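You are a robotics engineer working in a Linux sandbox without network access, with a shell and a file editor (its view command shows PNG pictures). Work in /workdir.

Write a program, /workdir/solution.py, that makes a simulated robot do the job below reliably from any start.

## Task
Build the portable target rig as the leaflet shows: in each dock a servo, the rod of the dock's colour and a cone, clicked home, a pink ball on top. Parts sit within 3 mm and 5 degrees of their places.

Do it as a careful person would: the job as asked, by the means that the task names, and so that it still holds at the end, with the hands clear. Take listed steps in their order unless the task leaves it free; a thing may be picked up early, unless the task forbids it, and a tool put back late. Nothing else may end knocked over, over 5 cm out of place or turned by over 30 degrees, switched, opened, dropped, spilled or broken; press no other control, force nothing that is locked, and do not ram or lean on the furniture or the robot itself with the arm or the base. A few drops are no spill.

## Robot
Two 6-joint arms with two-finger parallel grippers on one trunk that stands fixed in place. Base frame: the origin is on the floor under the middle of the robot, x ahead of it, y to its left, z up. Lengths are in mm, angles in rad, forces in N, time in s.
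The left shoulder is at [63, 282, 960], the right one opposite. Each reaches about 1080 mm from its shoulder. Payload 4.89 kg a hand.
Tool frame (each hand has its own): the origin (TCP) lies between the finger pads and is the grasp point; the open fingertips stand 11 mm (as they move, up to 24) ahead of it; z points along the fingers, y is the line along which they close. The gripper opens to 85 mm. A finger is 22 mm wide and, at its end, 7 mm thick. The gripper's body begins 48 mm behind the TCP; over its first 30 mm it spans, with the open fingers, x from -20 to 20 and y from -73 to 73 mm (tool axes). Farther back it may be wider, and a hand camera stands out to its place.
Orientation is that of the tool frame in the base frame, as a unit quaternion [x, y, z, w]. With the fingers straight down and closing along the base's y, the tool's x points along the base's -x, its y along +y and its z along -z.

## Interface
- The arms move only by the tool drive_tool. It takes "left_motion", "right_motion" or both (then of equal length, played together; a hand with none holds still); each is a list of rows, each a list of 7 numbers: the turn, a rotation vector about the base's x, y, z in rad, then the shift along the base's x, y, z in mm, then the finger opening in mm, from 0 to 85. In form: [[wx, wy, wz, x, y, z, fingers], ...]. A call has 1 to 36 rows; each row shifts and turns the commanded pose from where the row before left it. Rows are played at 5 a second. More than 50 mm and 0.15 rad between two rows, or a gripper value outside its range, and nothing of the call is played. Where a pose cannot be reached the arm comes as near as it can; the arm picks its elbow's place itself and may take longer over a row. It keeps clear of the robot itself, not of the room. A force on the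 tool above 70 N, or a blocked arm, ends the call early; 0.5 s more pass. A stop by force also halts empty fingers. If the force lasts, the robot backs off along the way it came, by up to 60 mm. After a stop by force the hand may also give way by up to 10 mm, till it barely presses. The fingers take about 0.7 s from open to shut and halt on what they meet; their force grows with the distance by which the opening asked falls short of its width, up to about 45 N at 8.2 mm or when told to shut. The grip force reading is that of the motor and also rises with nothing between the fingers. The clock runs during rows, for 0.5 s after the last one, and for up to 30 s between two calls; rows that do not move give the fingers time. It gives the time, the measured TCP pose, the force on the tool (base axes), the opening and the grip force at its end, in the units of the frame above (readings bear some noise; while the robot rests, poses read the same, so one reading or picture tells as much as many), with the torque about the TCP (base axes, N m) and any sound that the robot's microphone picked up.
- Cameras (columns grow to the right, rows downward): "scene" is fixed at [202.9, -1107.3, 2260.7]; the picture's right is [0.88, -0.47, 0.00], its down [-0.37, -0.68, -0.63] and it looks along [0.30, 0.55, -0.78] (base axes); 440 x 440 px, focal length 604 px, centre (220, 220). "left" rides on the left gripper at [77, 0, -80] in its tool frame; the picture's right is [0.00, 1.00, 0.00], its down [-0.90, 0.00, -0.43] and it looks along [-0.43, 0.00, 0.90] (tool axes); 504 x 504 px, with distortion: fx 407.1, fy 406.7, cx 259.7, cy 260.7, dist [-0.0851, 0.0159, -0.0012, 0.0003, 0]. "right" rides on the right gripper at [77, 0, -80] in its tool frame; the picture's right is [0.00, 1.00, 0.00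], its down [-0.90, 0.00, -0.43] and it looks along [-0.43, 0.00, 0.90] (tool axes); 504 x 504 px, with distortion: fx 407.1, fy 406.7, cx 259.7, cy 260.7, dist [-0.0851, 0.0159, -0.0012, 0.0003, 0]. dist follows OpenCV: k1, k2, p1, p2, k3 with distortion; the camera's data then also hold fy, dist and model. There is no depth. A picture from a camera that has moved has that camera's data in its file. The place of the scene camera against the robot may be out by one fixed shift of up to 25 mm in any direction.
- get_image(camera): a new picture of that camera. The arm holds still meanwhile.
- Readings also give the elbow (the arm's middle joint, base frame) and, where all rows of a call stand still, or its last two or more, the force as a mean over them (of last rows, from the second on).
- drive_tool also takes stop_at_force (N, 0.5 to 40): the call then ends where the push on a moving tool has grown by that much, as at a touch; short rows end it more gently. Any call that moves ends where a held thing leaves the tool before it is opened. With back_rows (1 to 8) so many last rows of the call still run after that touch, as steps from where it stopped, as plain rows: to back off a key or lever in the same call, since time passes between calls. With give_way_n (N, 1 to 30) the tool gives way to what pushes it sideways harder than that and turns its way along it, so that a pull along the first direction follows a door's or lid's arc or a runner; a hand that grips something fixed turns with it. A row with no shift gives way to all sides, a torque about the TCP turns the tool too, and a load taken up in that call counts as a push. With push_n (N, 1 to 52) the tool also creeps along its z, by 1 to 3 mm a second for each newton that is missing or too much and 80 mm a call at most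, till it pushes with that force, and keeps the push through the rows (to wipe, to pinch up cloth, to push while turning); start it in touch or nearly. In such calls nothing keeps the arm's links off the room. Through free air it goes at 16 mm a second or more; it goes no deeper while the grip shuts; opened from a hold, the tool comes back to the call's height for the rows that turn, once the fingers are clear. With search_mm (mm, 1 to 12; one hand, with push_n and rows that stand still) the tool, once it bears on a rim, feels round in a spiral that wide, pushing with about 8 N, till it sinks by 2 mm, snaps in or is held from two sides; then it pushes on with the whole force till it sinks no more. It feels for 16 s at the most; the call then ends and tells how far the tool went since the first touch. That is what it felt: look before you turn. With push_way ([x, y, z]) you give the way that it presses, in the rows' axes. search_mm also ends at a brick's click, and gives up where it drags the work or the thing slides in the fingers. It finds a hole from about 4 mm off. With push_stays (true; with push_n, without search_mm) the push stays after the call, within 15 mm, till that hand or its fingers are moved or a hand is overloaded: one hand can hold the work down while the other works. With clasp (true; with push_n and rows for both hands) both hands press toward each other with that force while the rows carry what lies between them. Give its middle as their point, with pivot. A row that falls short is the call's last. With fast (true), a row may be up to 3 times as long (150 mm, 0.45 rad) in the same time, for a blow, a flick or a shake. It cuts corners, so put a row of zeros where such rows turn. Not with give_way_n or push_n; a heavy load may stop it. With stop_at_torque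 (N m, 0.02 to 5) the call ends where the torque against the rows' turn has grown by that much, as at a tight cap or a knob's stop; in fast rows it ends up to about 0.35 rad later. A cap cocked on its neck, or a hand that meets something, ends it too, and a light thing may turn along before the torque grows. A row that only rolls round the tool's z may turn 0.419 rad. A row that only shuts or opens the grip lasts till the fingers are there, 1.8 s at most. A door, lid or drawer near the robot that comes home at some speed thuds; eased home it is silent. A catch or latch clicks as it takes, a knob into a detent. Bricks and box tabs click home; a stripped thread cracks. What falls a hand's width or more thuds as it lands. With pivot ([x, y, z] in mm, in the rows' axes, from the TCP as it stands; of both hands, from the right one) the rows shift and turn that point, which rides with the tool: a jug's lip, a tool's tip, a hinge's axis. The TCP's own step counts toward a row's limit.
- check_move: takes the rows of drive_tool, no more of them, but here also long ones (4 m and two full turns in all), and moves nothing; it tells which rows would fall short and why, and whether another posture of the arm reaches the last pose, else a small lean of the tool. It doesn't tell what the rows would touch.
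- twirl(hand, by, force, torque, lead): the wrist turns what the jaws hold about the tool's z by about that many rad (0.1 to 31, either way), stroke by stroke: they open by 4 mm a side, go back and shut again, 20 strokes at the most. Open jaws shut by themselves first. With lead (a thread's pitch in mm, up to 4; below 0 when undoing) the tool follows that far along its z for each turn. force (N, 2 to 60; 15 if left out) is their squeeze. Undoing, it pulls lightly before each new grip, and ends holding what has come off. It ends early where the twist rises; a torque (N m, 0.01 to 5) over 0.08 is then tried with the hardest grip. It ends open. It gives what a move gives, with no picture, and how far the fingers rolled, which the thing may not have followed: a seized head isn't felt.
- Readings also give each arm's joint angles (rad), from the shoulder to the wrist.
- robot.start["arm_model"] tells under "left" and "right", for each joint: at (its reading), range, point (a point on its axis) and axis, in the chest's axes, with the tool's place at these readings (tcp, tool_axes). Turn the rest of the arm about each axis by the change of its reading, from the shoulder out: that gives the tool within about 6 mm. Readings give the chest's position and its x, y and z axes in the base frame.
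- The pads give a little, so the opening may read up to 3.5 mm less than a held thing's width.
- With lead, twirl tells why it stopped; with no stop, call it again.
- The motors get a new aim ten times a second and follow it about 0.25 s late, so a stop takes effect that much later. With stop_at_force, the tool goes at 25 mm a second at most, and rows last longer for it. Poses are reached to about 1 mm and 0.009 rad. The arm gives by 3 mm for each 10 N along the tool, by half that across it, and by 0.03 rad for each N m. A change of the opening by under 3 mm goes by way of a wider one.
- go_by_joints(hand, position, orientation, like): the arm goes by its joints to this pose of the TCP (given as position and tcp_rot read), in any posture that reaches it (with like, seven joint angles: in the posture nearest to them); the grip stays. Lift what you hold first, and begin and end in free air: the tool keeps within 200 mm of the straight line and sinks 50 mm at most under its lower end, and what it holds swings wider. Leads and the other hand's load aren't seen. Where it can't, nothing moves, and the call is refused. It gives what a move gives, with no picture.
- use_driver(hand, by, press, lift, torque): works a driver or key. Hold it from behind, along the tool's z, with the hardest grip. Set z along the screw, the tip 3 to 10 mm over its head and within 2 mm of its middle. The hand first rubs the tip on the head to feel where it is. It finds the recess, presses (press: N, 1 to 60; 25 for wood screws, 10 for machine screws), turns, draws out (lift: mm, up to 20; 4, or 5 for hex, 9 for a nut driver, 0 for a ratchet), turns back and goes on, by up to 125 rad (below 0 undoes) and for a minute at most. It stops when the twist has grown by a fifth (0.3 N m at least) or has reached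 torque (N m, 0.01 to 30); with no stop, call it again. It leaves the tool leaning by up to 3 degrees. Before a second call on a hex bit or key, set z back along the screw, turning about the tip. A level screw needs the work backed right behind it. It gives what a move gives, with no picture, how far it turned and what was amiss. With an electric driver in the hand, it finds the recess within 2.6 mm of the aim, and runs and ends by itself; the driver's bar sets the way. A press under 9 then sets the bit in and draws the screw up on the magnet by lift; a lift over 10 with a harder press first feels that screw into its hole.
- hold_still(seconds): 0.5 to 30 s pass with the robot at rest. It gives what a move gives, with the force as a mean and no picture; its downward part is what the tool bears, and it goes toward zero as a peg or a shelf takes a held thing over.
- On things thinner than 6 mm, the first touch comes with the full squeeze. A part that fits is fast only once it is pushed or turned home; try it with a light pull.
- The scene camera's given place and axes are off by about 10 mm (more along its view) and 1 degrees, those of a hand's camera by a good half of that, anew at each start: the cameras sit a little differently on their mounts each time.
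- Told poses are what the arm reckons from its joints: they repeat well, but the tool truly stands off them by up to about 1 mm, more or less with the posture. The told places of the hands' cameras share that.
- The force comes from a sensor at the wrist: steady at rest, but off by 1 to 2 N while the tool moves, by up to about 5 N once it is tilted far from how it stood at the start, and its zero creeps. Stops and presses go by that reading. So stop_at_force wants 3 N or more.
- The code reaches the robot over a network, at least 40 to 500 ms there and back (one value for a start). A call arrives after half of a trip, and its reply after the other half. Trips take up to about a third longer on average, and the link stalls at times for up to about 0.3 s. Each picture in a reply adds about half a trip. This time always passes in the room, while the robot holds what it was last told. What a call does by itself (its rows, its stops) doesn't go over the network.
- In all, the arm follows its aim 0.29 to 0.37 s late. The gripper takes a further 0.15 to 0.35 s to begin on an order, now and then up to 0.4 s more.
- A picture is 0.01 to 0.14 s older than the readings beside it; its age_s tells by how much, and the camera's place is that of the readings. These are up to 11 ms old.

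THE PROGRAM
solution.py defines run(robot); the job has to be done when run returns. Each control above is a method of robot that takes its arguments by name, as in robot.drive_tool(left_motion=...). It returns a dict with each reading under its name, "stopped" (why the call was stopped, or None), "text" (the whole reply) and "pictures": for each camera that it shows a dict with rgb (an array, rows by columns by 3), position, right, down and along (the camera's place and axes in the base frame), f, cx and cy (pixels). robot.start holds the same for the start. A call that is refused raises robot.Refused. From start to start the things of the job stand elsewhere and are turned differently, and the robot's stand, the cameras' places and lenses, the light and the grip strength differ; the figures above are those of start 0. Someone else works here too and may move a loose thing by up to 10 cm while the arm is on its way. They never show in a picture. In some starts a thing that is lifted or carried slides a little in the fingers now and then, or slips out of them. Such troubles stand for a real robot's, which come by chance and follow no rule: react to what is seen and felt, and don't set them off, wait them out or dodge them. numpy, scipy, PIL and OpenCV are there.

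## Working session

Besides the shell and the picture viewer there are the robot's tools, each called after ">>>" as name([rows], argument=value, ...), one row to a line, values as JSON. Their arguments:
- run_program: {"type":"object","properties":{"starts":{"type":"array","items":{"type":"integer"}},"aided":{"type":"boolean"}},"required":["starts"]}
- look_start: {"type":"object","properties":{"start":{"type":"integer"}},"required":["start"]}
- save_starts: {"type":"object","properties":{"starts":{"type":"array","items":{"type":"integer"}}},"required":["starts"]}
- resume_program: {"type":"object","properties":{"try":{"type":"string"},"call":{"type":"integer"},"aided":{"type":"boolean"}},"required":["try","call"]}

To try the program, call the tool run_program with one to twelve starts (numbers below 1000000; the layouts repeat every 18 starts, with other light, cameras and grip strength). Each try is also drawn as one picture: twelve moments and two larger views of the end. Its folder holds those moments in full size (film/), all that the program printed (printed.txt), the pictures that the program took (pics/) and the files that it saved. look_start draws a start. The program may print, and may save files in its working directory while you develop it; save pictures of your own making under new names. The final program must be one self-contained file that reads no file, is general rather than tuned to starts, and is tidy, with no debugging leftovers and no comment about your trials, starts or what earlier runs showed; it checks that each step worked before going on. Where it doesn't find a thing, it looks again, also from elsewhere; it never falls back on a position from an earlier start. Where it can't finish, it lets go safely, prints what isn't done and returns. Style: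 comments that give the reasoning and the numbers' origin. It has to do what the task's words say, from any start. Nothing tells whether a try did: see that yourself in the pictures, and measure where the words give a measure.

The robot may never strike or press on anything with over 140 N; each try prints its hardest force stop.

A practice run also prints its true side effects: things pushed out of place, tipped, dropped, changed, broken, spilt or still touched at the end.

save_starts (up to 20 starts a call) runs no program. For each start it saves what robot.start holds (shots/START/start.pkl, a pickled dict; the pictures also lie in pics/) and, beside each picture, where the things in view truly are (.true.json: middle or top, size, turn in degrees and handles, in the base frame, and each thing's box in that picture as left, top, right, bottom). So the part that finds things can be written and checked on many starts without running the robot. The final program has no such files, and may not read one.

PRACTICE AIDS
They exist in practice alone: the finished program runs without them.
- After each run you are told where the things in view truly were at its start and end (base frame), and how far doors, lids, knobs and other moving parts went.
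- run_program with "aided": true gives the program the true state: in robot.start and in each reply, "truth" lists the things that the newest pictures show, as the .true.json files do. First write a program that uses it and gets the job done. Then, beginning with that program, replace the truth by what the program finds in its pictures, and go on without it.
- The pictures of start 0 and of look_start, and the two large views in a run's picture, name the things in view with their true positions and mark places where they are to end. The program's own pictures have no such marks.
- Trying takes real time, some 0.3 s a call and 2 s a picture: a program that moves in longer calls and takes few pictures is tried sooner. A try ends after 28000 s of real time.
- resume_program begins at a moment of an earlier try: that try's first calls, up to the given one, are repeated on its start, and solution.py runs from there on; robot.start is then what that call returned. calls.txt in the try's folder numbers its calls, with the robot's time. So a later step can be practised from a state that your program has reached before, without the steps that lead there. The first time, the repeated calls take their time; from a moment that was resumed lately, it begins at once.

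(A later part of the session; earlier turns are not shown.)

```bash
cd /workdir && cat src/70_job.py; cat x_debug.py x_drop.py build.py
```

```text
# ---------------------------------------------------------------------------
# The job
# ---------------------------------------------------------------------------
# Twenty parts, a few that have to be put aside first, and as many steps again for troubles.
MOST_STEPS = 60


class Trouble(Exception):
    """Something is not as it was thought to be. The job goes on after a fresh look at the place, or at everything."""

    def __init__(self, text, place=None):
        super().__init__(text)
        self.place = place


def is_loss(stopped):
    return "left the tool" in (stopped or "")


def is_over(tool, goal, lift):
    """Whether the tool can go down to its goal from here. A part that slid may be in its socket already."""
    offset = tool[:3, 3] - goal[:3, 3]
    return (norm(twist_between(tool, goal)[:3]) < 0.06
            and (norm(offset - lift * EZ) < 8 or (norm(offset[:2]) < 2.5 and -4 < offset[2] < lift)))


def note(*words):
    pass


class Job:
    def __init__(self, robot):
        readings = dict(robot.start)
        self.hands = {name: Hand(name, robot, readings) for name in HANDS}
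        self.ground, self.parts = None, []
        self.random = np.random.default_rng(0)

    @property
    def planner(self):
        return Planner({name: hand.arm for name, hand in self.hands.items()}, self.ground, self.parts)

    def room(self):
        return Room(self.ground or UnseenGround, self.parts)

    def bodies(self, without=None):
        return self.ground.bodies + [part.body for part in self.parts if part is not without]

    # -- Moving through free air ---------------------------------------------
    def go(self, hand, tool, spheres, pace=1.0):
        """Send the tool to a pose, slowly where it is cramped; False if there is no way."""
        passage = Passage(hand.arm, self.room(), spheres, hand.tool, tool)
        way = passage.any()
        if way:
            hand.travel(way, pace if passage.end_room.min() > 5 else 0.4)
        return bool(way)

    def reach(self, hand, tool, opening):
        """Go with an empty hand. The fingers need less room when they close on leaving and open on arriving."""
        if hand.opening > opening:
            hand.set_fingers(opening)
        there = self.go(hand, tool, hand_spheres(hand.opening)) and hand.miss(tool) < 4
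        if there and hand.opening < opening:
            hand.set_fingers(opening)
        return there

    def park(self, hand):
        parked = hand.arm.parked
        if hand.miss(parked) > 15 and not self.reach(hand, parked, FULL_GAP):
            hand.move([hand.tool, backed(hand.tool, 50)], stop_at_force=15)
            self.reach(hand, parked, FULL_GAP)

    def use(self, name):
        for hand in self.hands.values():
            if hand.name != name:
                self.park(hand)
        return self.hands[name]

    # -- Looking round ---------------------------------------------------------
    def sweep(self, hand, aims):
        """Views for a list of (target, distance, azimuth, pitch, roll); from farther off where there is no room."""
        self.use(hand.name)
        spheres, views = hand_spheres(FULL_GAP), []
        for target, distance, *angles in aims:
            tools = np.array([aimed(target, distance + extra, *angles) for extra in (0, 60, 120, 180)])
            q, usable = hand.arm.solve(tools)
            usable &= self.room().clearance(*hand.arm.spheres(q, spheres)) > 20
            if usable.any() and self.reach(hand, tools[usable.argmax()], FULL_GAP):
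                views.append(hand.look())
        return views

    def survey(self):
        """Look over the whole table with both hands, calibrate on the plate, and map the ground and the parts.

        Each later survey looks from somewhat different places."""
        views, plate = [], None
        shift = self.random.uniform(-40, 40, 3) * (1, 1, 0) * (self.ground is not None)
        for hand in self.hands.values():
            s = hand.side
            above = self.sweep(hand, [((840, s * y, TABLE_Z) + shift, 510, 0, 25, 0) for y in (650, 430, 210, -10)])
            if self.ground is None and above:
                hand.camera.grey = table_colour(above)
            views += above
            plate = find_plate(views)
            middle = apply(plate, (-10, 30 * s, PLATE_H)) if plate is not None else np.array([800, 0, TABLE_Z])
            # Rolled views tell the camera's mount from the plate's place; flat ones show the parts from the side.
            views += self.sweep(hand, [(middle + shift, 380, -25 * s, 20, 75), (middle + shift, 380, -25 * s, 20, -75),
                                       (middle + shift, 380, -25 * s, 38, 0),
                                       ((930, 200 * s, 760) + shift, 400, 0, 25, 0),
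                                       ((930, 480 * s, 760) + shift, 400, 0, 25, 0),
                                       ((730, 520 * s, 760) + shift, 400, 25 * s, 42, 0),
                                       ((720, 300 * s, 760) + shift, 400, -15 * s, 42, 0)])
        plate = find_plate(views)
        result = calibrate(views, plate) if plate is not None else None
        if result is None or result.quality < 0.5:
            return
        self.parts = [seated(part.kind, part.dock, result.T) if part.dock else part for part in self.parts]
        self.ground = Ground(views, result.T, self.parts)
        self.take_stock(views)
        self.ground = Ground(views, result.T, self.parts)

    def look_round(self, place):
        """Look at a place from several sides, and find the parts that are missing there."""
        target, views = np.array([np.clip(place[0], 680, 1000), place[1], TABLE_Z + 30]), []
        for hand in sorted(self.hands.values(), key=lambda hand: -hand.side * target[1]):
            toward = np.degrees(heading(target - hand.arm.base))
            if len(views) < 4:
                views += self.sweep(hand, [(target, 370, toward + aside + self.random.uniform(-8, 8), pitch, 0)
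                                           for aside, pitch in ((-45, 32), (0, 40), (45, 32), (20, 12), (-20, 18))])
        if len(views) > 1:
            self.take_stock(views)

    def take_stock(self, views):
        """Strike off the parts that are not where they were (those clicked home cannot leave); look for all missing."""
        self.parts = [part for part in self.parts if (part.dock and part.kind != "ball")
                      or not is_gone(part, views_of(part.middle, views, 5), self.bodies(part), self.ground.plate)]
        if not self.knows_all():
            seats = [seat for kind in KINDS for seat in self.planner.ready_seats(kind)]
            for part in find_parts(views, self.ground, self.parts, seats):
                in_cone = [seat for seat in seats if seat.kind == part.kind == "ball" and norm(seat.middle - part.middle) < 6]
                self.parts.append(in_cone[0] if in_cone else part)
                note("found", part.shape, part.middle, np.degrees(part.lean))
        note("stock", len(self.parts))

    def inspect(self):
        """Look at the towers from both sides; True if every part shows in its place."""
        views = []
        for hand in self.hands.values():
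            target = apply(self.ground.plate, (0, 70 * hand.side, 190))
            views += self.sweep(hand, [(target, 400, -35 * hand.side, 55, 0), (target, 400, 10 * hand.side, 50, 0)])
        for part in self.parts:
            note("inspect", part.shape, part.dock, np.array(filling(part, views, self.bodies(part), self.ground.plate)))
        self.take_stock(views)
        return self.knows_all()

    def knows_all(self):
        return self.ground is not None and len(self.parts) == sum(PART_COUNT.values())

    def check_neighbours(self, view, part):
        """The loose parts near one that is to be taken must still be where the plan has them."""
        for other in self.planner.loose:
            if (norm(other.middle - view.tool[:3, 3]) < 220
                    and is_gone(other, [view], self.bodies(other) + [part.body], self.ground.plate)):
                self.parts[self.parts.index(other)] = part
                raise Trouble(f"a {other.name} is no longer in its place", other.middle)

    # -- Taking and putting ----------------------------------------------------
    def take(self, hand, move):
        """Pick a part up and return the grip as it really is; None if the part turns out to be fast in its seat."""
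        part, grip = move.part, move.grip
        lying_rod = part.kind == "rod" and part.lean > 1
        if not self.reach(hand, backed(move.start @ grip.T, BACK_OFF), grip.opening):
            hand.arm.mishaps.append(move.start @ grip.T)
            raise Trouble(f"the hand did not get to the {part.name}", hand.tool[:3, 3])
        unladen, view = hand.load(), hand.look()
        self.parts.remove(part)
        merit, seen = measure_resting(Part(part.shape, move.start), view, self.bodies(), self.ground.plate)
        note("take", view, seen, merit, twist_between(move.start, seen.T))
        tool = seen.T @ grip.T

        def give_up(text):
            hand.arm.mishaps.append(tool)
            hand.let_go(grip.opening)
            return Trouble(text, part.middle)

        # A lying rod that is seen end on shows little of itself.
        if merit < (0.12 if lying_rod else 0.3) or norm(seen.middle - part.middle) > 5:
            hand.arm.mishaps.append(move.start @ grip.T)
            raise Trouble(f"the {part.name} is not where it was", part.middle)
        self.check_neighbours(view, seen)
        touched = hand.move([view.tool, backed(tool, BACK_OFF - 5), tool], step=5, stop_at_force=7)
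        if touched or hand.miss(tool) > 1.5: note("  met", touched, twist_between(tool, hand.tool), hand.read("force"))
        if hand.miss(tool) > 3:
            raise give_up(f"the fingers met something at the {part.name}")
        if lying_rod:
            # It is too thin to be gripped by sight alone: the fingertips feel for the ground under it.
            if touched or hand.move([tool, raised(tool, -3.5)], step=0.9, stop_at_force=4):
                hand.move([hand.tool, raised(hand.tool, 0.5)])
            note("  felt", hand.tool[:3, 3] - tool[:3, 3], hand.read("force"))
            tool = hand.tool
            grip = grip._replace(T=inverse(seen.T) @ tool)
        hand.set_fingers(BALL_OPENING if part.kind == "ball" else 0)
        note("shut", hand.gap, grip.width)
        if not -3.5 < hand.gap - shut_gap(part.shape, grip) < (10 if part.kind == "ball" else 2.5):
            raise give_up(f"the fingers did not get the {part.name}")
        stopped = hand.move([tool, raised(tool, lift_for(seen, self.room()))], step=5, stop_at_force=20)
        weight = hand.load() - unladen
        note("weight", weight)
        # No part weighs over 1 N; a board that has jammed on one does.
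        if (stopped and not is_loss(stopped)) or weight > 1.8:
            hand.move([hand.tool, tool], step=5, stop_at_force=20)
            seats = [seat for seat in self.planner.ready_seats(part.kind)
                     if seat.shape == part.shape and norm(seat.middle - seen.middle) < 3]
            if not seats:
                raise give_up(f"the {part.name} is caught on something")
            hand.let_go(grip.opening)
            self.parts += seats
            return None
        held = self.check_grip(hand, hand.look(), part.shape, grip, 2.5)
        if part.kind != "rod" and norm(held.T[:3, 3] - grip.T[:3, 3]) > 10:
            # Little of so short a part is left between the pads. It is still over its place, so it is taken anew.
            hand.move([hand.tool, tool], step=2.5, stop_at_force=4)
            raise give_up(f"the {part.name} has slid in the fingers")
        return held

    def check_grip(self, hand, view, shape, grip, slack=0.0):
        """The grip as a view shows it now; a change of less than slack (mm) is passed over."""
        lost = hand.gap < 3
        if not lost:
            merit, seen = measure_held(shape, grip, view, self.bodies(), self.ground.plate)
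            change = twist_between(inverse(grip.T), inverse(view.tool) @ seen.T)
            note("held", view, seen, merit, change, hand.gap)
            # The fingers do not shut on a ball, so only the picture can tell whether it is still there.
            lost = shape == "ball" and (is_gone(seen, [view], view.fingers(), self.ground.plate) or norm(change[3:]) > 24)
        if lost:
            hand.set_fingers(grip.opening)
            raise Trouble(f"the {Part(shape, None).name} has slipped from the fingers", hand.tool[:3, 3])
        if merit < 0.3 or max(norm(change[3:]), 60 * norm(change[:3])) < slack:
            return grip
        return grip._replace(T=inverse(seen.T) @ view.tool)

    def seat_in(self, view, goal, held):
        """How far the view shows a seat to be from where it is reckoned; the hand's own errors are part of that."""
        plate = self.ground.plate
        if goal.kind == "servo":
            result = fit(PLATE, plate, (0.002, 0.002, 0.004, 1.5, 1.5, 0.6), pose(goal.T[:3, 3]), [view],
                         self.bodies()[1:] + [held.body])
            note("seat", view, Body(PLATE, result.T), result.quality, result.length, twist_between(plate, result.T))
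            return result.T @ inverse(plate) if result.quality > 0.35 or result.length < 40 else None
        under = next(part for part in self.parts
                     if part.dock == goal.dock and part.kind == KINDS[KINDS.index(goal.kind) - 1])
        others = self.bodies(under) + [held.body]
        merit, seen = measure(under, (0.004, 0.004, 0.004, 1.2, 1.2, 0.6), pose(goal.T[:3, 3]), view, others, plate)
        note("seat", view, seen, merit, twist_between(under.T, seen.T))
        if merit > 0.35:
            return seen.T @ inverse(under.T)
        return None if is_gone(under, [view], others, plate) else np.eye(4)

    def click_home(self, hand, start, tool):
        """Lower a part into its socket; True once it is fast. It clicks at about 5 N."""
        def still_loose(stopped):
            note("  press", hand.tool[:3, 3] - tool[:3, 3], hand.clicked, hand.read("force"))
            return not hand.clicked and not is_loss(stopped)

        hand.clicked = False
        pressing = still_loose(hand.move([start, raised(tool, start[2, 3] - tool[2, 3] - 3), raised(tool, -3)],
                                         step=2.5, stop_at_force=7))
        if pressing and hand.tool[2, 3] > tool[2, 3] + 3:
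            pressing = still_loose(hand.wait(4, push_n=13, push_way=[0, 0, -1], search_mm=4))
        if pressing and hand.tool[2, 3] < tool[2, 3] + 4:
            if still_loose(hand.wait(6, push_n=14, push_way=[0, 0, -1])):
                # No click was heard: a light pull tells whether the part is fast.
                deep = hand.tool
                hand.move([deep, raised(deep, 9)], step=1.5, stop_at_force=19)
                return hand.tool[2, 3] < deep[2, 3] + 2
        return hand.clicked

    def put(self, hand, grip, goal):
        """Put the held part at a goal. Returns None when that is done, and else the grip that still holds it."""
        # Fingertips may reach a little below a lying rod, so the table is felt for from a few mm higher.
        slack = 4.0 if goal.kind == "rod" and goal.lean > 1 else 0.0
        lift, T = LIFT[goal.kind], None
        for _ in range(4):
            if T is None:
                cost, T = rate(hand.arm, self.room(), goal.shape, grip, raised(goal.T, slack))
                if cost == np.inf:
                    break
                # The foam ball is held lightly, so it is carried gently.
                if not self.go(hand, raised(T @ grip.T, lift), carried_spheres(goal.shape, grip),
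                               0.6 if goal.kind == "ball" else 1.0):
                    break
            view = hand.look()
            grip = self.check_grip(hand, view, goal.shape, grip)
            if not is_over(view.tool, T @ grip.T, lift):
                T = None
                continue
            offset = self.seat_in(view, goal, Part(goal.shape, view.tool @ inverse(grip.T))) if goal.dock else np.eye(4)
            if offset is None:
                break
            tool = offset @ T @ grip.T
            if goal.dock and goal.kind != "ball":
                done = self.click_home(hand, view.tool, tool)
            else:
                stopped = hand.move([view.tool, raised(tool, lift - 3), raised(tool, -1 - slack)],
                                    step=2.5, stop_at_force=4)
                note("set", hand.tool[:3, 3] - tool[:3, 3], hand.read("force"))
                # The bare table may be met early, by a part that has slid down; a cone must be met where it is.
                done = hand.tool[2, 3] < tool[2, 3] + 4 or not (goal.dock or is_loss(stopped))
            if done:
                hand.let_go(grip.opening)
                self.confirm(hand.look(), Part(goal.shape, raised(T, -slack), goal.dock), goal)
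                return None
            hand.move([hand.tool, raised(hand.tool, lift + tool[2, 3] - hand.tool[2, 3])], step=5)
        return grip

    def confirm(self, view, placed, goal):
        merit, seen = measure_resting(placed, view, self.bodies(), self.ground.plate)
        note("after", view, seen, merit, twist_between(placed.T, seen.T))
        if is_gone(placed, [view], self.bodies(), self.ground.plate):
            raise Trouble(f"the {goal.name} did not stay where it was put", goal.middle)
        self.parts.append(goal if goal.dock or merit < 0.35 else seen)

    def put_aside(self, hand, grip, part):
        """Get rid of a held part: where it came from, on a free spot, or as a last resort on whatever is beneath."""
        for spot in [part] + self.planner.spots(Part(part.shape, hand.tool @ inverse(grip.T))):
            grip = self.put(hand, grip, spot)
            if grip is None:
                return
        hand.set_down()

    def carry_out(self, move):
        hand = self.use(move.hand)
        note("move", move)
        if isinstance(move, Nudge):
            return self.push(hand, move)
        grip = self.take(hand, move)
        grip = grip and self.put(hand, grip, move.goal)
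        if grip:
            hand.arm.mishaps.append(move.start @ move.grip.T)
            self.put_aside(hand, grip, move.part)
            raise Trouble(f"the {move.part.name} could not be put in its place")

    def push(self, hand, nudge):
        """Push a part gently with the fingertips, and look where it has got to."""
        before = backed(nudge.start, BACK_OFF)
        hand.arm.mishaps.append(nudge.start)
        if self.reach(hand, before, 0.0):
            if not hand.move([hand.tool, before, nudge.start], step=5, stop_at_force=7):
                hand.move([nudge.start, nudge.end], step=4, stop_at_force=7)
                hand.move([hand.tool, nudge.start], step=10)
            hand.move([hand.tool, before], step=15)
        self.parts.remove(nudge.part)
        self.look_round(nudge.part.middle)

    # -- The whole ---------------------------------------------------------------
    def next_move(self, tidy, in_order):
        """The leaflet's order is all servos, then the rods, the cones and the balls."""
        planner = self.planner
        for kind in filter(planner.wanted, KINDS):
            for move in planner.moves(kind, tidy):
                if planner.has_way(move, self.hands[move.hand].tool):
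                    return move
            if in_order:
                break
        return None

    def build(self):
        """Move after move. A part that cannot be found or fitted holds up the rest for two surveys."""
        tidy, vain_surveys = True, 0
        for _ in range(MOST_STEPS):
            patient = vain_surveys < 2
            move = self.next_move(tidy, patient) if self.knows_all() or (self.ground and not patient) else None
            if move:
                try:
                    self.carry_out(move)
                    tidy = tidy and not (isinstance(move, Move) and move.goal.dock)
                except Trouble as trouble:
                    print(f"{trouble}; looking again")
                    self.survey() if trouble.place is None else self.look_round(trouble.place)
                    tidy, vain_surveys = True, 0
            elif self.knows_all() and not self.planner.loose:
                if self.inspect():
                    return
            elif vain_surveys < 4:
                known = len(self.parts)
                self.survey()
                vain_surveys = 0 if len(self.parts) > known else vain_surveys + 1
            else:
                return

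    def report(self):
        missing = [f"the {kind} in the {dock} dock" for dock in DOCK_AT for kind in KINDS
                   if not any(part.dock == dock and part.kind == kind for part in self.parts)]
        print(f"Not done: {', '.join(missing)}." if missing else "The rig is built.")


def run(robot):
    job = Job(robot)
    for _ in range(3):
        try:
            job.build()
            break
        except Exception as error:
            # After a refused call or a failed reckoning, too, the hands are emptied and the job is taken up again.
            print(f"Interrupted by {error!r}")
            for hand in job.hands.values():
                hand.set_down()
    for hand in job.hands.values():
        job.park(hand)
    job.report()
import pickle, time, traceback
LOG = []
_last = {}
def fmt(x):
    if isinstance(x, np.ndarray):
        if x.shape == (6,): x = x * [57.3, 57.3, 57.3, 1, 1, 1]
        return '[' + ' '.join('%.1f' % v for v in x.ravel()) + ']'
    if isinstance(x, (float, np.floating)): return '%.2f' % x
    if isinstance(x, Move):
        return '%s %s(%d,%d,%d l%d)->%s cost %.1f tilt %d w%d' % (x.hand, x.part.shape, *x.part.middle, np.degrees(x.part.lean), x.goal.dock or fmt(x.goal.middle), x.cost, np.degrees(np.arctan2(-x.grip.T[2, 0], -x.grip.T[2, 2])).round(), x.grip.width)
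    if isinstance(x, Nudge): return 'NUDGE %s %s%s by %s cost %.1f' % (x.hand, x.part.shape, fmt(x.part.middle), fmt(x.end[:3, 3] - x.start[:3, 3]), x.cost)
    if isinstance(x, View): return '#%d' % x.number
    if isinstance(x, (Part, Body)): return ''
    return str(x)
_f = open('log.txt', 'w')
def note(*words):
    job = _last['job']
    _f.write('%6.1f ' % job.hands['left'].readings['t'] + ' '.join(map(fmt, words)) + '\n'); _f.flush()
    views = [w for w in words if isinstance(w, View)]
    if views:
        seen = [(w.shape, w.T) if isinstance(w, Part) else ('plate', w.T) for w in words if isinstance(w, (Part, Body))]
        LOG.append(dict(tag=words[0], view=views[0].number, seen=seen, text=' '.join(map(fmt, words)), parts=[(p.shape, p.T, p.dock) for p in job.parts], plate=job.ground.plate))
VIEWS = []
_look = Hand.look
def look(self):
    v = _look(self); v.number = len(VIEWS); VIEWS.append(dict(gap=v.gap, hand=self.name)); return v
Hand.look = look
_play = Hand.play
def play(self, rows, **o):
    r = _play(self, rows, **o)
    extra = {k: v for k, v in self.readings.items() if 'out of reach' in k or 'leant' in k or 'hardest' in k}
    for k in extra: del self.readings[k]
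    heard = self.readings.pop('heard', None)
    if extra or (r and 'as much as was asked' not in r) or heard not in (None, 'snap'): note('  !', self.name, self.tool[:3, 3], (r or '')[:110], extra, heard)
    return r
Hand.play = play
_init = Job.__init__
def init(self, robot): _init(self, robot); _last['job'] = self
Job.__init__ = init
_print = print
def print(*a):
    _print(*[str(x)[:110] for x in a]); note('PRINT', *map(str, a))
    if str(a[0]).startswith('Interrupted'): note(traceback.format_exc())
_run = run
def run(robot):
    t = time.process_time()
    try: _run(robot)
    except Exception: _print(traceback.format_exc()[-1500:])
    job = _last['job']
    import resource; _print('cpu %.0f views %d MB %d' % (time.process_time() - t, len(VIEWS), resource.getrusage(0).ru_maxrss / 1000))
    pickle.dump(dict(log=LOG, views=VIEWS, cams={n: (h.camera.mount, h.camera.zoom, h.camera.grey) for n, h in job.hands.items()}, parts=[(p.shape, p.T, p.dock) for p in job.parts], plate=job.ground and job.ground.plate, ground=job.ground and dict(plate=job.ground.plate, table=job.ground.table, bare=job.ground.bare, height=job.ground.height.astype(np.float32), boards=[(b.solids[0].corners, b.T) for b in job.ground.bodies[1:]])), open('dump.pkl', 'wb'))
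# practice only: let go of the carried part at a random point of the way
DROP_P = {'servo': .2, 'rod': .4, 'cone': .25, 'ball': .2}
_rng = {}
_put = Job.put
def put(self, hand, grip, goal):
    if 'r' not in _rng: _rng['r'] = np.random.default_rng(int(abs(hand.robot.start['pictures']['left']['f']) * 1000) + int(time.time()))
    hand.drop = _rng['r'].random() < DROP_P[goal.kind] and goal.dock
    hand.kind = goal.kind
    try: return _put(self, hand, grip, goal)
    finally: hand.drop = False
Job.put = put
_play2 = Hand.play
def play(self, rows, **o):
    if getattr(self, 'drop', False) and len(rows) > 4 and not o:
        self.drop = False
        k = int(_rng['r'].integers(1, min(len(rows) - 1, 30))); shut = self.opening
        full = [[*map(float, r), float(shut if i < k else min(self.gap + 22, 85))] for i, r in enumerate(rows[:k + 3])]
        self.readings.update(self.robot.drive_tool(**{self.name + '_motion': full}))
        self.opening = min(self.gap + 22, 85); _play2(self, [np.zeros(6)] * 3)
        note('DROP', self.kind, self.tool[:3, 3], k, len(rows))
        self.opening = shut; _play2(self, [np.zeros(6)] * 6)
        return 'the held thing left the tool'
    return _play2(self, rows, **o)
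Hand.play = play
import glob,sys
def source(files=None): return ''.join(open(f).read() for f in files or sorted(glob.glob('/workdir/src/*.py')))
if __name__=='__main__':
    s=source()+''.join('\n\n'+open(f).read() for f in sys.argv[1:])
    compile(s,'solution.py','exec'); open('/workdir/solution.py','w').write(s); print(len(s.splitlines()),'lines')
```

>>> run_program(starts=[32,33,34,35])

```text
start 32: the program ran to its end; ended at 2739 s after 1294 calls; force stops 0; side effects: none; picture: runs/017_start32/film.png
truly, at the start (base frame, mm): target ball middle [675.0, -64.0, 769.0], turned 103.0 degrees; target ball middle [690.0, -152.0, 769.0], turned 177.0 degrees; target ball middle [786.0, -184.0, 775.0], turned -81.0 degrees; target ball middle [707.0, -276.0, 775.0], turned -90.0 degrees; target ball middle [692.0, -511.0, 769.0], turned -153.0 degrees; target servo middle [1077.0, 290.0, 782.0], turned -22.0 degrees; red grip rod middle [857.0, 311.0, 787.0], turned -88.0 degrees; ball cone middle [934.0, -146.0, 769.0], turned -43.0 degrees; target servo middle [675.0, 397.0, 782.0], turned 155.0 degrees; blue grip rod middle [923.0, 418.0, 827.0], turned -88.0 degrees; ball cone middle [896.0, -508.0, 769.0], turned -70.0 degrees; target servo middle [916.0, 493.0, 782.0], turned -108.0 degrees; yellow grip rod middle [854.0, 381.0, 797.0], turned -88.0 degrees; ball cone middle [1057.0, -297.0, 769.0], turned -56.0 degrees; target servo middle [1012.0, 288.0, 782.0], turned -87.0 degrees; green grip rod middle [928.0, 278.0, 817.0], turned -88.0 degrees
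truly, at the end (base frame, mm): target ball middle [790.0, 180.0, 968.0], turned 118.0 degrees; target ball middle [870.0, 105.0, 1048.0], turned -168.0 degrees; target ball middle [790.0, 30.0, 988.0], turned -2.0 degrees; target ball middle [707.0, -276.0, 775.0], turned -90.0 degrees; target ball middle [790.0, -120.0, 1008.0], turned -123.0 degrees; target servo middle [790.0, 30.0, 795.0], turned -90.0 degrees; red grip rod middle [790.0, 180.0, 862.0], turned -106.0 degrees; ball cone middle [790.0, 30.0, 939.0], turned -26.0 degrees; target servo middle [790.0, -120.0, 795.0], turned 90.0 degrees; blue grip rod middle [870.0, 105.0, 902.0], turned -179.0 degrees; ball cone middle [790.0, 180.0, 919.0], turned -25.0 degrees; target servo middle [790.0, 180.0, 795.0], turned -90.0 degrees; yellow grip rod middle [790.0, 30.0, 872.0], turned -115.0 degrees; ball cone middle [790.0, -120.0, 959.0], turned -69.0 degrees; target servo middle [870.0, -45.0, 795.0], turned -90.0 degrees; green grip rod middle [1003.0, 62.0, 746.0], turned 152.0 degrees
the servo has slipped from the fingers; looking again
the servo has slipped from the fingers; looking again
the servo has slipped from the fingers; looking again
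the white rod has slipped from the fingers; looking again
the green rod has slipped from the fingers; looking again
the blue rod has slipped from the fingers; looking again
the blue rod has slipped from the fingers; looking again
a green rod is no longer in its place; looking again
the blue rod has slipped from the fingers; looking again
the blue rod has slipped from the fingers; looking again
the cone has slipped from the fingers; looking again
the ball has slipped from the fingers; looking again
Not done: the rod in the green dock, the cone in the green dock, the ball in the green dock.
cpu 542 views 462 MB 427

start 33: the program ran to its end; ended at 4472 s after 2254 calls; force stops 0; side effects: none; picture: runs/017_start33/film.png
truly, at the start (base frame, mm): target ball middle [671.0, 43.0, 769.0], turned 66.0 degrees; target ball middle [1048.0, -142.0, 769.0], turned 151.0 degrees; target ball middle [958.0, -451.0, 769.0], turned -149.0 degrees; target ball middle [698.0, -309.0, 775.0], turned -175.0 degrees; target ball middle [861.0, -481.0, 769.0], turned 131.0 degrees; target servo middle [1042.0, 574.0, 782.0], turned -3.0 degrees; red grip rod middle [810.0, 396.0, 787.0], turned -85.0 degrees; ball cone middle [698.0, -435.0, 769.0], turned 153.0 degrees; target servo middle [641.0, 164.0, 782.0], turned -69.0 degrees; blue grip rod middle [871.0, 507.0, 827.0], turned -85.0 degrees; ball cone middle [964.0, 40.0, 769.0], turned -145.0 degrees; target servo middle [1041.0, 141.0, 782.0], turned 78.0 degrees; yellow grip rod middle [804.0, 466.0, 797.0], turned -85.0 degrees; ball cone middle [770.0, -234.0, 781.0], turned 153.0 degrees; target servo middle [684.0, 292.0, 782.0], turned -99.0 degrees; green grip rod middle [883.0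, 367.0, 817.0], turned -85.0 degrees
truly, at the end (base frame, mm): target ball middle [639.0, 98.0, 769.0], turned 20.0 degrees; target ball middle [1048.0, -142.0, 769.0], turned 151.0 degrees; target ball middle [958.0, -451.0, 769.0], turned -149.0 degrees; target ball middle [698.0, -310.0, 775.0], turned -175.0 degrees; target ball middle [861.0, -481.0, 769.0], turned 131.0 degrees; target servo middle [870.0, 155.0, 795.0], turned -90.0 degrees; red grip rod middle [790.0, 230.0, 862.0], turned 66.0 degrees; ball cone middle [730.0, -463.0, 756.0], turned 146.0 degrees; target servo middle [790.0, -70.0, 795.0], turned -90.0 degrees; blue grip rod middle [870.0, 155.0, 902.0], turned -101.0 degrees; ball cone middle [790.0, 230.0, 919.0], turned -88.0 degrees; target servo middle [790.0, 230.0, 795.0], turned 89.0 degrees; yellow grip rod middle [790.0, 80.0, 872.0], turned -46.0 degrees; ball cone middle [870.0, 5.0, 979.0], turned -121.0 degrees; target servo middle [870.0, 5.0, 795.0], turned -90.0 degrees; green grip rod middle [870.0, 5.0, 892.0], turned -94.0 degrees
the cone is not where it was; looking again
the servo has slipped from the fingers; looking again
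a green rod is no longer in its place; looking again
the white rod has slipped from the fingers; looking again
the yellow rod has slipped from the fingers; looking again
the blue rod has slipped from the fingers; looking again
the red rod has slipped from the fingers; looking again
the blue rod is not where it was; looking again
the red rod has slipped from the fingers; looking again
the cone has slipped from the fingers; looking again
the cone has slipped from the fingers; looking again
the cone is not where it was; looking again
the cone could not be put in its place; looking again
the cone could not be put in its place; looking again
the cone is not where it was; looking again
the cone could not be put in its place; looking again
the cone could not be put in its place; looking again
the cone could not be put in its place; looking again
the cone could not be put in its place; looking again
the cone could not be put in its place; looking again
the cone has slipped from the fingers; looking again
the cone has slipped from the fingers; looking again
the cone has slipped from the fingers; looking again
the cone has slipped from the fingers; looking again
the cone could not be put in its place; looking again
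the cone could not be put in its place; looking again
the cone could not be put in its place; looking again
the cone could not be put in its place; looking again
the cone could not be put in its place; looking again
the cone could not be put in its place; looking again
the cone could not be put in its place; looking again
the cone has slipped from the fingers; looking again
the cone could not be put in its place; looking again
the cone could not be put in its place; looking again
the cone has slipped from the fingers; looking again
the cone could not be put in its place; looking again
the cone could not be put in its place; looking again
Not done: the ball in the red dock, the ball in the blue dock, the ball in the yellow dock, the ball in the gr
cpu 409 views 784 MB 427

start 34: the program ran to its end; ended at 2909 s after 1166 calls; force stops 0; side effects: none; picture: runs/017_start34/film.png
truly, at the start (base frame, mm): target ball middle [654.0, -173.0, 769.0], turned -134.0 degrees; target ball middle [885.0, -565.0, 769.0], turned 33.0 degrees; target ball middle [783.0, -458.0, 775.0], turned -90.0 degrees; target ball middle [781.0, -574.0, 769.0], turned -62.0 degrees; target ball middle [653.0, -444.0, 769.0], turned 61.0 degrees; target servo middle [1002.0, 264.0, 782.0], turned 101.0 degrees; red grip rod middle [838.0, 299.0, 787.0], turned -101.0 degrees; ball cone middle [847.0, -248.0, 762.0], turned 0.0 degrees; target servo middle [753.0, 430.0, 782.0], turned 144.0 degrees; blue grip rod middle [927.0, 389.0, 827.0], turned -101.0 degrees; ball cone middle [760.0, -234.0, 769.0], turned -134.0 degrees; target servo middle [705.0, 357.0, 782.0], turned -62.0 degrees; yellow grip rod middle [851.0, 368.0, 797.0], turned -101.0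 degrees; ball cone middle [957.0, -135.0, 769.0], turned -12.0 degrees; target servo middle [987.0, 126.0, 782.0], turned -120.0 degrees; green grip rod middle [900.0, 251.0, 817.0], turned -101.0 degrees
truly, at the end (base frame, mm): target ball middle [790.0, 130.0, 968.0], turned -118.0 degrees; target ball middle [790.0, -20.0, 988.0], turned 63.0 degrees; target ball middle [790.0, -170.0, 1008.0], turned 38.0 degrees; target ball middle [870.0, 55.0, 1048.0], turned -18.0 degrees; target ball middle [870.0, -95.0, 1028.0], turned -48.0 degrees; target servo middle [870.0, 55.0, 795.0], turned 90.0 degrees; red grip rod middle [790.0, 130.0, 862.0], turned 113.0 degrees; ball cone middle [870.0, -95.0, 979.0], turned 119.0 degrees; target servo middle [790.0, -20.0, 795.0], turned 90.0 degrees; blue grip rod middle [870.0, 55.0, 902.0], turned 59.0 degrees; ball cone middle [790.0, 130.0, 919.0], turned -113.0 degrees; target servo middle [790.0, -170.0, 795.0], turned -90.0 degrees; yellow grip rod middle [790.0, -20.0, 872.0], turned 110.0 degrees; ball cone middle [790.0, -20.0, 939.0], turned -13.0 degrees; target servo middle [870.0, -95.0, 795.0], turned -90.0 degrees; green grip rod middle [870.0, -95.0, 892.0], turned -132.0 degrees
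the servo has slipped from the fingers; looking again
the yellow rod has slipped from the fingers; looking again
the blue rod has slipped from the fingers; looking again
the red rod has slipped from the fingers; looking again
the yellow rod has slipped from the fingers; looking again
the yellow rod has slipped from the fingers; looking again
the yellow rod has slipped from the fingers; looking again
the yellow rod has slipped from the fingers; looking again
the yellow rod could not be put in its place; looking again
the yellow rod has slipped from the fingers; looking again
the yellow rod has slipped from the fingers; looking again
the red rod has slipped from the fingers; looking again
the red rod has slipped from the fingers; looking again
the cone has slipped from the fingers; looking again
the ball has slipped from the fingers; looking again
the ball has slipped from the fingers; looking again
the ball has slipped from the fingers; looking again
The rig is built.
cpu 440 views 355 MB 427

start 35: the program ran to its end; ended at 3606 s after 1477 calls; force stops 0; side effects: rt ball4 on the floor; rt rod5 on the floor; picture: runs/017_start35/film.png
truly, at the start (base frame, mm): target ball middle [904.0, -546.0, 769.0], turned -82.0 degrees; target ball middle [991.0, -158.0, 769.0], turned 113.0 degrees; target ball middle [778.0, -550.0, 769.0], turned 130.0 degrees; target ball middle [631.0, -215.0, 769.0], turned 92.0 degrees; target ball middle [633.0, -484.0, 769.0], turned 135.0 degrees; target servo middle [984.0, 236.0, 782.0], turned 123.0 degrees; red grip rod middle [814.0, 267.0, 787.0], turned -83.0 degrees; ball cone middle [868.0, -421.0, 779.0], turned -144.0 degrees; target servo middle [773.0, 485.0, 782.0], turned 164.0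 degrees; blue grip rod middle [871.0, 379.0, 827.0], turned -83.0 degrees; ball cone middle [1045.0, 53.0, 769.0], turned -55.0 degrees; target servo middle [1062.0, 402.0, 782.0], turned 92.0 degrees; yellow grip rod middle [806.0, 336.0, 797.0], turned -83.0 degrees; ball cone middle [849.0, -170.0, 779.0], turned 93.0 degrees; target servo middle [649.0, 137.0, 782.0], turned 73.0 degrees; green grip rod middle [888.0, 241.0, 817.0], turned -83.0 degrees
truly, at the end (base frame, mm): target ball middle [790.0, -20.0, 988.0], turned -169.0 degrees; target ball middle [870.0, -95.0, 1028.0], turned 54.0 degrees; target ball middle [790.0, 130.0, 968.0], turned 174.0 degrees; target ball middle [343.0, -142.0, 29.0], turned 39.0 degrees; target ball middle [870.0, 55.0, 1048.0], turned 155.0 degrees; target servo middle [870.0, 55.0, 795.0], turned 90.0 degrees; red grip rod middle [790.0, 130.0, 862.0], turned -100.0 degrees; ball cone middle [790.0, -20.0, 939.0], turned -110.0 degrees; target servo middle [790.0, -20.0, 795.0], turned 90.0 degrees; blue grip rod middle [870.0, 55.0, 902.0], turned -111.0 degrees; ball cone middle [870.0, -95.0, 979.0], turned -70.0 degrees; target servo middle [790.0, 130.0, 795.0], turned 91.0 degrees; yellow grip rod middle [790.0, -20.0, 872.0], turned -99.0 degrees; ball cone middle [790.0, 130.0, 919.0], turned 134.0 degrees; target servo middle [790.0, -170.0, 795.0], turned 90.0 degrees; green grip rod middle [870.0, -95.0, 892.0], turned -96.0 degrees
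the white rod has slipped from the fingers; looking again
the green rod has slipped from the fingers; looking again
the white rod has slipped from the fingers; looking again
the cone has slipped from the fingers; looking again
the ball has slipped from the fingers; looking again
the white rod is not where it was; looking again
the ball has slipped from the fingers; looking again
Not done: the rod in the white dock, the cone in the white dock, the ball in the white dock.
cpu 2630 views 554 MB 452
```

```bash
cd /workdir; for s in 32 33 34 35; do echo == $s; grep -c . runs/017_start$s/log.txt; grep weight runs/017_start$s/log.txt | awk '{printf "%s ", $3}'; echo; grep -E '  !' runs/017_start$s/log.txt | cut -c1-220 | head -20; done
```

```text
== 32
365
-0.08 0.78 1.38 1.44 0.89 1.26 1.14 1.40 0.97 1.00 1.04 0.32 0.60 0.69 0.09 0.33 0.41 0.80 0.22 0.47 0.88 1.15 0.67 0.30 1.10 0.62 0.31 0.74 0.38 0.56 0.62 0.84 0.96 
 153.1   ! left [786.6 -181.6 781.8] stopped in row 1 (left hand): the held thing left the tool; the commanded pose is now the measured one {} None
 205.8   ! left [839.0 369.9 946.7]  {} thud
 601.1   ! left [786.6 178.2 834.4] stopped in row 20 (left hand): the held thing left the tool; the commanded pose is now the measured one {} None
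 677.4   ! left [829.2 -23.1 948.9]  {} thud
 775.8   ! left [903.0 72.7 947.0]  {} thud
 836.5   ! left [786.2 31.3 902.0] stopped in row 4 (left hand): it sank and bears again, or is held from two sides; the commanded pose is now th {} snap
 911.1   ! left [939.1 181.9 920.6]  {} thud
1134.0   ! right [913.3 -10.0 993.9]  {} thud
1479.4   ! left [470.7 449.3 1091.1]  {} pop
1878.0   ! right [746.9 -246.8 950.2] stopped in row 7 (right hand): the held thing left the tool; the commanded pose is now the measured one {} None
2125.8   ! left [672.8 -62.5 816.8] stopped in row 9 (left hand): the held thing left the tool; the commanded pose is now the measured one {} None
2543.4   ! right [689.7 -510.8 776.8] stopped in row 1 (right hand): the held thing left the tool; the commanded pose is now the measured one {} None
== 33
770
0.25 0.92 1.07 0.67 -0.01 0.86 0.72 0.59 1.14 0.07 0.43 0.94 0.07 0.27 0.24 0.72 0.17 0.49 -0.21 0.46 -0.09 0.62 0.06 0.57 0.34 0.56 0.55 -0.05 0.62 0.22 0.03 0.07 0.20 0.27 0.65 0.40 0.45 0.37 0.37 0.33 0.14 0.04 0.22 -0.10 0.23 0.15 0.50 0.09 0.45 0.11 0.43 0.30 0.26 
 367.0   ! left [809.0 216.7 894.7]  {} thud
 503.6   ! left [805.3 -16.5 944.5]  {} thud
 643.5   ! right [755.2 -77.8 939.8] stopped in row 4 (right hand): it sank and bears again, or is held from two sides; the commanded pose is now t {} None
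 684.4   ! left [864.9 6.1 918.6] stopped in row 4 (left hand): it sank and bears again, or is held from two sides; the commanded pose is now th {} snap
 711.0   ! left [817.8 298.9 951.5]  {} thud
1322.2   ! left [797.5 -86.8 1067.7]  {} thud
1405.6   ! right [691.6 4.9 1042.4]  {} thud
2798.5   ! right [731.6 -71.9 990.7]  {} thud, thud
2840.8   ! right [721.3 -39.4 956.2]  {} thud
2883.7   ! right [787.3 -70.4 1025.4]  {} thud, thud
2927.2   ! right [787.2 -70.7 1025.8]  {} thud, thud
3758.1   ! right [737.3 -101.6 965.8]  {} thud
4125.0   ! right [764.3 -98.1 1018.4]  {} thud
== 34
495
0.84 0.98 1.27 1.23 0.65 0.63 0.57 1.73 -0.89 -0.18 0.74 0.76 -0.40 0.70 0.37 0.34 0.34 0.43 0.31 0.68 0.69 -0.05 0.00 0.30 0.44 0.37 0.22 0.48 0.70 0.24 0.39 0.36 0.23 0.62 0.97 0.49 0.34 0.43 0.45 0.26 0.39 0.47 0.45 0.60 
 452.2   ! left [775.6 129.4 808.5] stopped in row 4 (left hand): it sank and bears again, or is held from two sides; the commanded pose is now th {} snap
 550.9   ! left [784.6 -19.2 942.3] stopped in row 15 (left hand): the held thing left the tool; the commanded pose is now the measured one {} thud
 670.0   ! left [784.1 131.2 982.8]  {} thud
 786.0   ! right [727.0 178.1 931.7]  {} thud
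1370.7   ! left [770.9 7.1 949.1]  {} thud
1428.5   ! left [795.6 123.0 926.7]  {} thud
2184.4   ! left [787.9 128.4 945.4] stopped in row 4 (left hand): it sank and bears again, or is held from two sides; the commanded pose is now th {} snap
2302.5   ! right [862.5 -96.1 1013.5] stopped in row 4 (right hand): it sank and bears again, or is held from two sides; the commanded pose is now t {} snap
2464.0   ! right [826.1 -186.9 1057.0]  {} thud
2759.5   ! right [820.0 -258.6 1011.2]  {} thud
2814.4   ! right [858.2 -248.4 1042.4]  {} thud
== 35
340
0.67 0.56 0.43 1.58 1.04 1.02 1.14 0.71 0.40 0.52 0.66 0.68 0.30 0.57 0.53 0.76 0.97 0.62 0.38 0.47 0.46 0.37 0.11 0.67 -0.07 0.63 
 361.7   ! left [785.5 -27.8 842.3] stopped in row 4 (left hand): it sank and bears again, or is held from two sides; the commanded pose is now th {} snap
 429.3   ! left [866.0 62.8 841.3] stopped in row 4 (left hand): it sank and bears again, or is held from two sides; the commanded pose is now th {} snap
 490.8   ! left [818.1 -71.7 948.1]  {} thud
 550.1   ! left [891.8 200.6 974.9]  {} thud
 730.1   ! right [832.6 -173.6 773.3]  {} thud
1371.4   ! right [755.1 -131.0 1063.9]  {} thud, thud
1763.8   ! left [740.2 149.2 985.5]  {} thud
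2155.2   ! right [872.1 -358.3 897.1]  {} thud
2785.5   ! right [807.1 -33.4 1083.7]  {} thud
```

```bash
cd /workdir && grep -B4 -A3 'weight 1.73' runs/017_start34/log.txt | cut -c1-170; echo; awk '$1>1250 && $1<2000' runs/017_start33/log.txt | cut -c1-170 | head -130
```

```text
 419.0 after #52  0.53 [0.2 0.1 0.0 -1.1 0.7 -0.5]
 419.0 move left servo(709,256,752 l89)->red cost 10.1 tilt 60 w47
 425.1 take #53  0.63 [-1.2 0.2 0.4 0.2 -0.7 -0.5]
 433.9 shut 48.00 47.80
 437.9 weight 1.73
 437.9 held #54  0.71 [1.3 0.0 0.0 -0.1 1.1 -0.5] 48.00
 444.8 held #55  0.72 [1.3 -0.1 -0.0 -0.0 1.1 -0.5] 48.00
 444.8 seat #55  0.54 685.58 [-0.1 0.1 -0.1 0.5 0.0 0.3]

1252.8 weight 0.62
1252.8 held #173  0.62 [0.4 -1.0 -0.1 0.3 0.2 -0.4] 7.90
1259.2 held #174  0.61 [0.2 0.1 0.0 -0.3 0.1 -0.1] 7.90
1259.2 seat #174  0.82 [0.2 0.0 -0.0 0.4 -0.1 0.1]
1264.1   press [0.6 -0.6 -0.7] True [0.0 0.7 3.0]
1267.9 after #175  0.69 [0.0 -0.0 0.0 -0.3 0.2 -0.1]
1267.9 move left cone(731,616,768 l0)->red cost 3.7 tilt 24 w48
1275.7 take #176  0.87 [0.0 -0.1 0.0 -0.0 0.1 -0.1]
1279.8   met None [0.1 0.1 -0.1 0.7 -0.9 -1.7] [0.3 -0.8 -1.1]
1283.0 shut 47.50 48.80
1286.8 weight 0.06
1286.8 held #177  0.81 [1.0 0.1 0.0 1.4 0.8 -0.7] 47.50
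1290.7 held #178  0.89 [1.0 0.1 -0.0 1.5 0.8 -0.7] 47.50
1290.7 seat #178  0.70 [-0.0 -0.0 -0.0 0.1 0.1 -0.1]
1295.2   press [0.2 -0.4 0.6] True [-0.6 0.0 4.1]
1299.2 after #179  0.87 [-0.1 -0.1 0.0 0.1 0.4 0.0]
1299.2 move left cone(769,-233,780 l0)->blue cost 3.7 tilt 24 w48
1306.4 take #180  0.87 [0.0 -0.0 -0.0 0.3 -0.1 0.2]
1313.7 shut 47.50 48.80
1317.5 weight 0.57
1317.5 held #181  0.70 [-0.4 0.3 -0.0 -0.1 -0.4 0.3] 47.50
1322.2   ! left [797.5 -86.8 1067.7]  {} thud
1322.2 DROP cone [797.5 -86.8 1067.7] 7 18
1327.2 PRINT the cone has slipped from the fingers; looking again
1346.4 found cone [762.6 -96.0 766.7] 71.00
1346.4 stock 20
1346.4 move right cone(869,-312,778 l0)->blue cost 4.0 tilt 40 w48
1358.1 take #188  0.85 [-0.0 -0.1 0.0 0.5 0.4 0.4]
1362.5   met None [-0.0 0.3 -0.1 -0.6 -0.8 1.2] [-0.4 -0.7 -0.9]
1365.4 shut 49.00 48.80
1369.2 weight 0.34
1369.2 held #189  0.88 [0.6 -0.0 -0.0 0.1 0.7 0.5] 49.00
1373.6 held #190  0.87 [0.6 -0.1 -0.0 0.2 0.7 0.4] 49.00
1373.6 seat #190  0.70 [-0.0 0.0 0.0 0.7 0.0 -0.1]
1378.2   press [0.5 -0.3 0.8] True [-0.1 0.3 5.5]
1382.0 after #191  0.83 [-0.0 -0.1 0.0 0.5 0.9 0.4]
1382.0 move right cone(698,-434,768 l0)->yellow cost 3.7 tilt 24 w48
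1389.4 take #192  0.88 [-0.0 -0.1 0.0 0.3 0.2 0.3]
1396.7 shut 48.20 48.80
1400.5 weight 0.56
1400.5 held #193  0.83 [0.6 -0.1 0.0 0.3 0.6 0.2] 48.20
1405.6   ! right [691.6 4.9 1042.4]  {} thud
1405.6 DROP cone [691.6 4.9 1042.4] 9 19
1410.4 PRINT the cone has slipped from the fingers; looking again
1429.3 found ball [639.5 98.0 769.3] 0.00
1429.3 found cone [705.8 -1.8 768.7] 99.13
1429.3 stock 20
1453.9 move right cone(639,-75,756 l70)->yellow cost 6.3 tilt 36 w48
1462.6 take #200  0.86 [0.1 -0.4 0.0 0.5 0.5 0.1]
1469.9 shut 49.00 48.80
1473.7 weight 0.55
1473.7 held #201  0.83 [0.3 -0.4 0.0 -0.1 0.4 -1.0] 49.00
1479.7 held #202  0.71 [0.4 -0.3 -0.0 -0.1 0.5 -0.9] 49.00
1479.7 seat #202  0.60 [0.0 0.1 -0.0 0.3 0.2 -0.1]
1484.3   press [0.8 0.0 1.5] True [-1.1 0.5 5.6]
1488.1 after #203  0.83 [-0.0 -0.1 0.0 0.4 0.7 0.2]
1488.1 move right cone(762,-95,766 l70)->green cost 6.5 tilt 32 w48
1497.5 take #204  0.19 [4.6 -3.2 -0.0 1.3 7.0 -0.8]
1497.5 PRINT the cone is not where it was; looking again
1515.5 found cone [760.0 -106.5 766.8] 70.79
1515.5 stock 20
1524.7 move left cone(760,-106,766 l70)->green cost 7.2 tilt -30 w48
1532.2 take #210  0.78 [0.2 -0.6 -0.0 -0.1 0.2 0.2]
1539.7 shut 49.00 48.80
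1543.5 weight -0.05
1543.5 held #211  0.87 [-0.1 0.3 -0.0 0.3 -0.1 -0.0] 49.00
1558.1 held #212  0.84 [-0.1 -0.1 -0.0 0.6 -0.1 -0.1] 49.00
1558.1 seat #212  0.00 [0.0 0.0 0.0 0.0 0.0 0.0]
1563.0   press [-0.4 -0.2 0.1] True [0.3 1.7 0.9]
1566.4 after #213  0.89 [0.0 0.0 0.0 0.2 -0.5 0.1]
1574.7 move right cone(705,-1,768 l99)->white cost 10.2 tilt 75 w48
1582.4 take #214  0.71 [0.1 0.9 -0.0 -0.6 0.6 -0.1]
1589.7 shut 48.20 48.80
1593.5 weight 0.62
1593.5 held #215  0.79 [0.3 -1.0 0.0 0.8 0.4 0.3] 48.20
1600.5 held #216  0.85 [0.3 -0.8 0.0 0.7 0.4 0.3] 48.20
1600.5 seat #216  0.02 [0.0 -0.0 0.0 0.1 0.1 0.0]
1605.1   press [0.9 0.0 -2.9] False [-0.3 -0.6 -2.5]
1607.0   press [0.7 0.0 -38.6] False [-0.7 0.1 -2.3]
1612.8 held #217  0.87 [-0.0 -0.3 0.0 0.3 0.0 0.1] 48.20
1612.8 seat #217  0.03 [0.0 -0.0 0.0 0.4 0.0 0.0]
1617.1   press [0.6 -0.2 -2.6] False [-0.8 -0.4 -2.5]
1619.0   press [0.5 -0.1 -38.6] False [-0.7 -0.7 -2.6]
1624.8 held #218  0.86 [-0.0 -0.0 0.0 0.0 0.0 0.0] 48.20
1624.8 seat #218  0.03 [-0.0 0.0 -0.0 -0.1 0.1 0.0]
1629.4   press [1.0 0.3 -1.6] False [-0.6 -0.4 -2.6]
1631.2   press [1.0 -0.1 -37.5] False [-1.0 0.2 -2.1]
1637.0 held #219  0.86 [-0.0 -0.0 -0.0 -0.0 0.0 0.0] 48.20
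1637.0 seat #219  0.03 [-0.0 0.0 0.0 0.1 0.1 -0.1]
1641.6   press [0.6 -0.7 -3.0] False [-0.4 -0.5 -1.9]
1643.5   press [0.4 -0.6 -38.7] False [-0.7 -0.6 -2.0]
1656.0 held #220  0.84 [-0.0 -0.1 -0.0 0.1 0.0 -0.0] 48.20
1660.3 set [0.6 0.3 -0.6] [-0.3 -0.9 0.3]
1663.9 after #221  0.77 [1.1 0.9 -0.0 0.0 -1.2 0.6]
1663.9 PRINT the cone could not be put in its place; looking again
1737.8 stock 20
1747.6 move left cone(707,-1,768 l99)->white cost 11.0 tilt 75 w48
1755.3 take #244  0.79 [-0.2 0.2 0.0 0.4 -0.7 -0.2]
1762.4 shut 49.00 48.80
1766.2 weight 0.22
1766.2 held #245  0.90 [0.4 -0.1 0.0 0.8 0.4 -1.1] 49.00
1772.7 held #246  0.90 [0.4 -0.0 0.0 0.8 0.4 -1.2] 49.00
1772.7 seat #246  0.00 [-0.0 -0.0 -0.0 -0.1 0.1 -0.0]
1777.1   press [0.8 -0.7 -2.0] False [-2.2 -0.4 -1.0]
1779.0   press [0.7 -0.6 -37.1] False [-1.7 -0.6 -0.8]
1784.6 held #247  0.90 [0.1 -0.7 0.0 0.6 0.0 0.1] 49.00
1784.6 seat #247  0.00 [-0.0 0.0 0.0 -0.0 0.0 -0.0]
1789.2   press [-0.2 -0.8 -2.7] False [-1.9 -0.6 -1.0]
1791.0   press [-0.5 -0.6 -38.3] False [-1.8 -0.4 -0.3]
1796.8 held #248  0.90 [0.0 -0.2 0.0 0.2 -0.0 0.0] 49.00
1796.8 seat #248  0.00 [-0.0 -0.0 0.0 -0.3 0.2 0.0]
1801.4   press [-0.1 -0.3 -2.7] False [-1.6 -1.1 -1.2]
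1803.3   press [0.4 -1.2 -38.9] False [-0.8 -0.1 -0.8]
1809.1 held #249  0.90 [-0.0 -0.1 0.0 0.1 -0.0 0.0] 49.00
1809.1 seat #249  0.00 [-0.0 -0.0 0.0 -0.5 0.3 -0.0]
1813.6   press [-0.7 0.2 -3.3] False [-2.1 -0.3 -0.3]
1815.5   press [-0.3 -0.5 -39.0] False [-1.3 -0.7 -0.5]
1827.6 held #250  0.91 [-0.0 -0.2 -0.0 0.1 -0.0 0.0] 49.00
1831.9 set [-0.1 -0.1 -0.9] [-1.0 1.6 -1.0]
1835.8 after #251  0.31 [1.7 -0.3 -0.0 0.2 5.1 -6.2]
1835.8 PRINT the cone could not be put in its place; looking again
1907.8 stock 20
1907.8 move right cone(707,-1,768 l99)->white cost 13.7 tilt 60 w15
1922.8 take #274  0.09 [7.0 -1.1 0.0 1.3 7.2 -3.0]
1922.8 PRINT the cone is not where it was; looking again
1938.6 found cone [704.6 -9.2 756.9] 70.61
1938.6 stock 20
1938.6 move right cone(704,-9,756 l70)->white cost 8.5 tilt 75 w48
1949.6 take #280  0.74 [0.1 0.9 -0.0 -0.2 0.0 -0.2]
1956.8 shut 47.20 48.80
```

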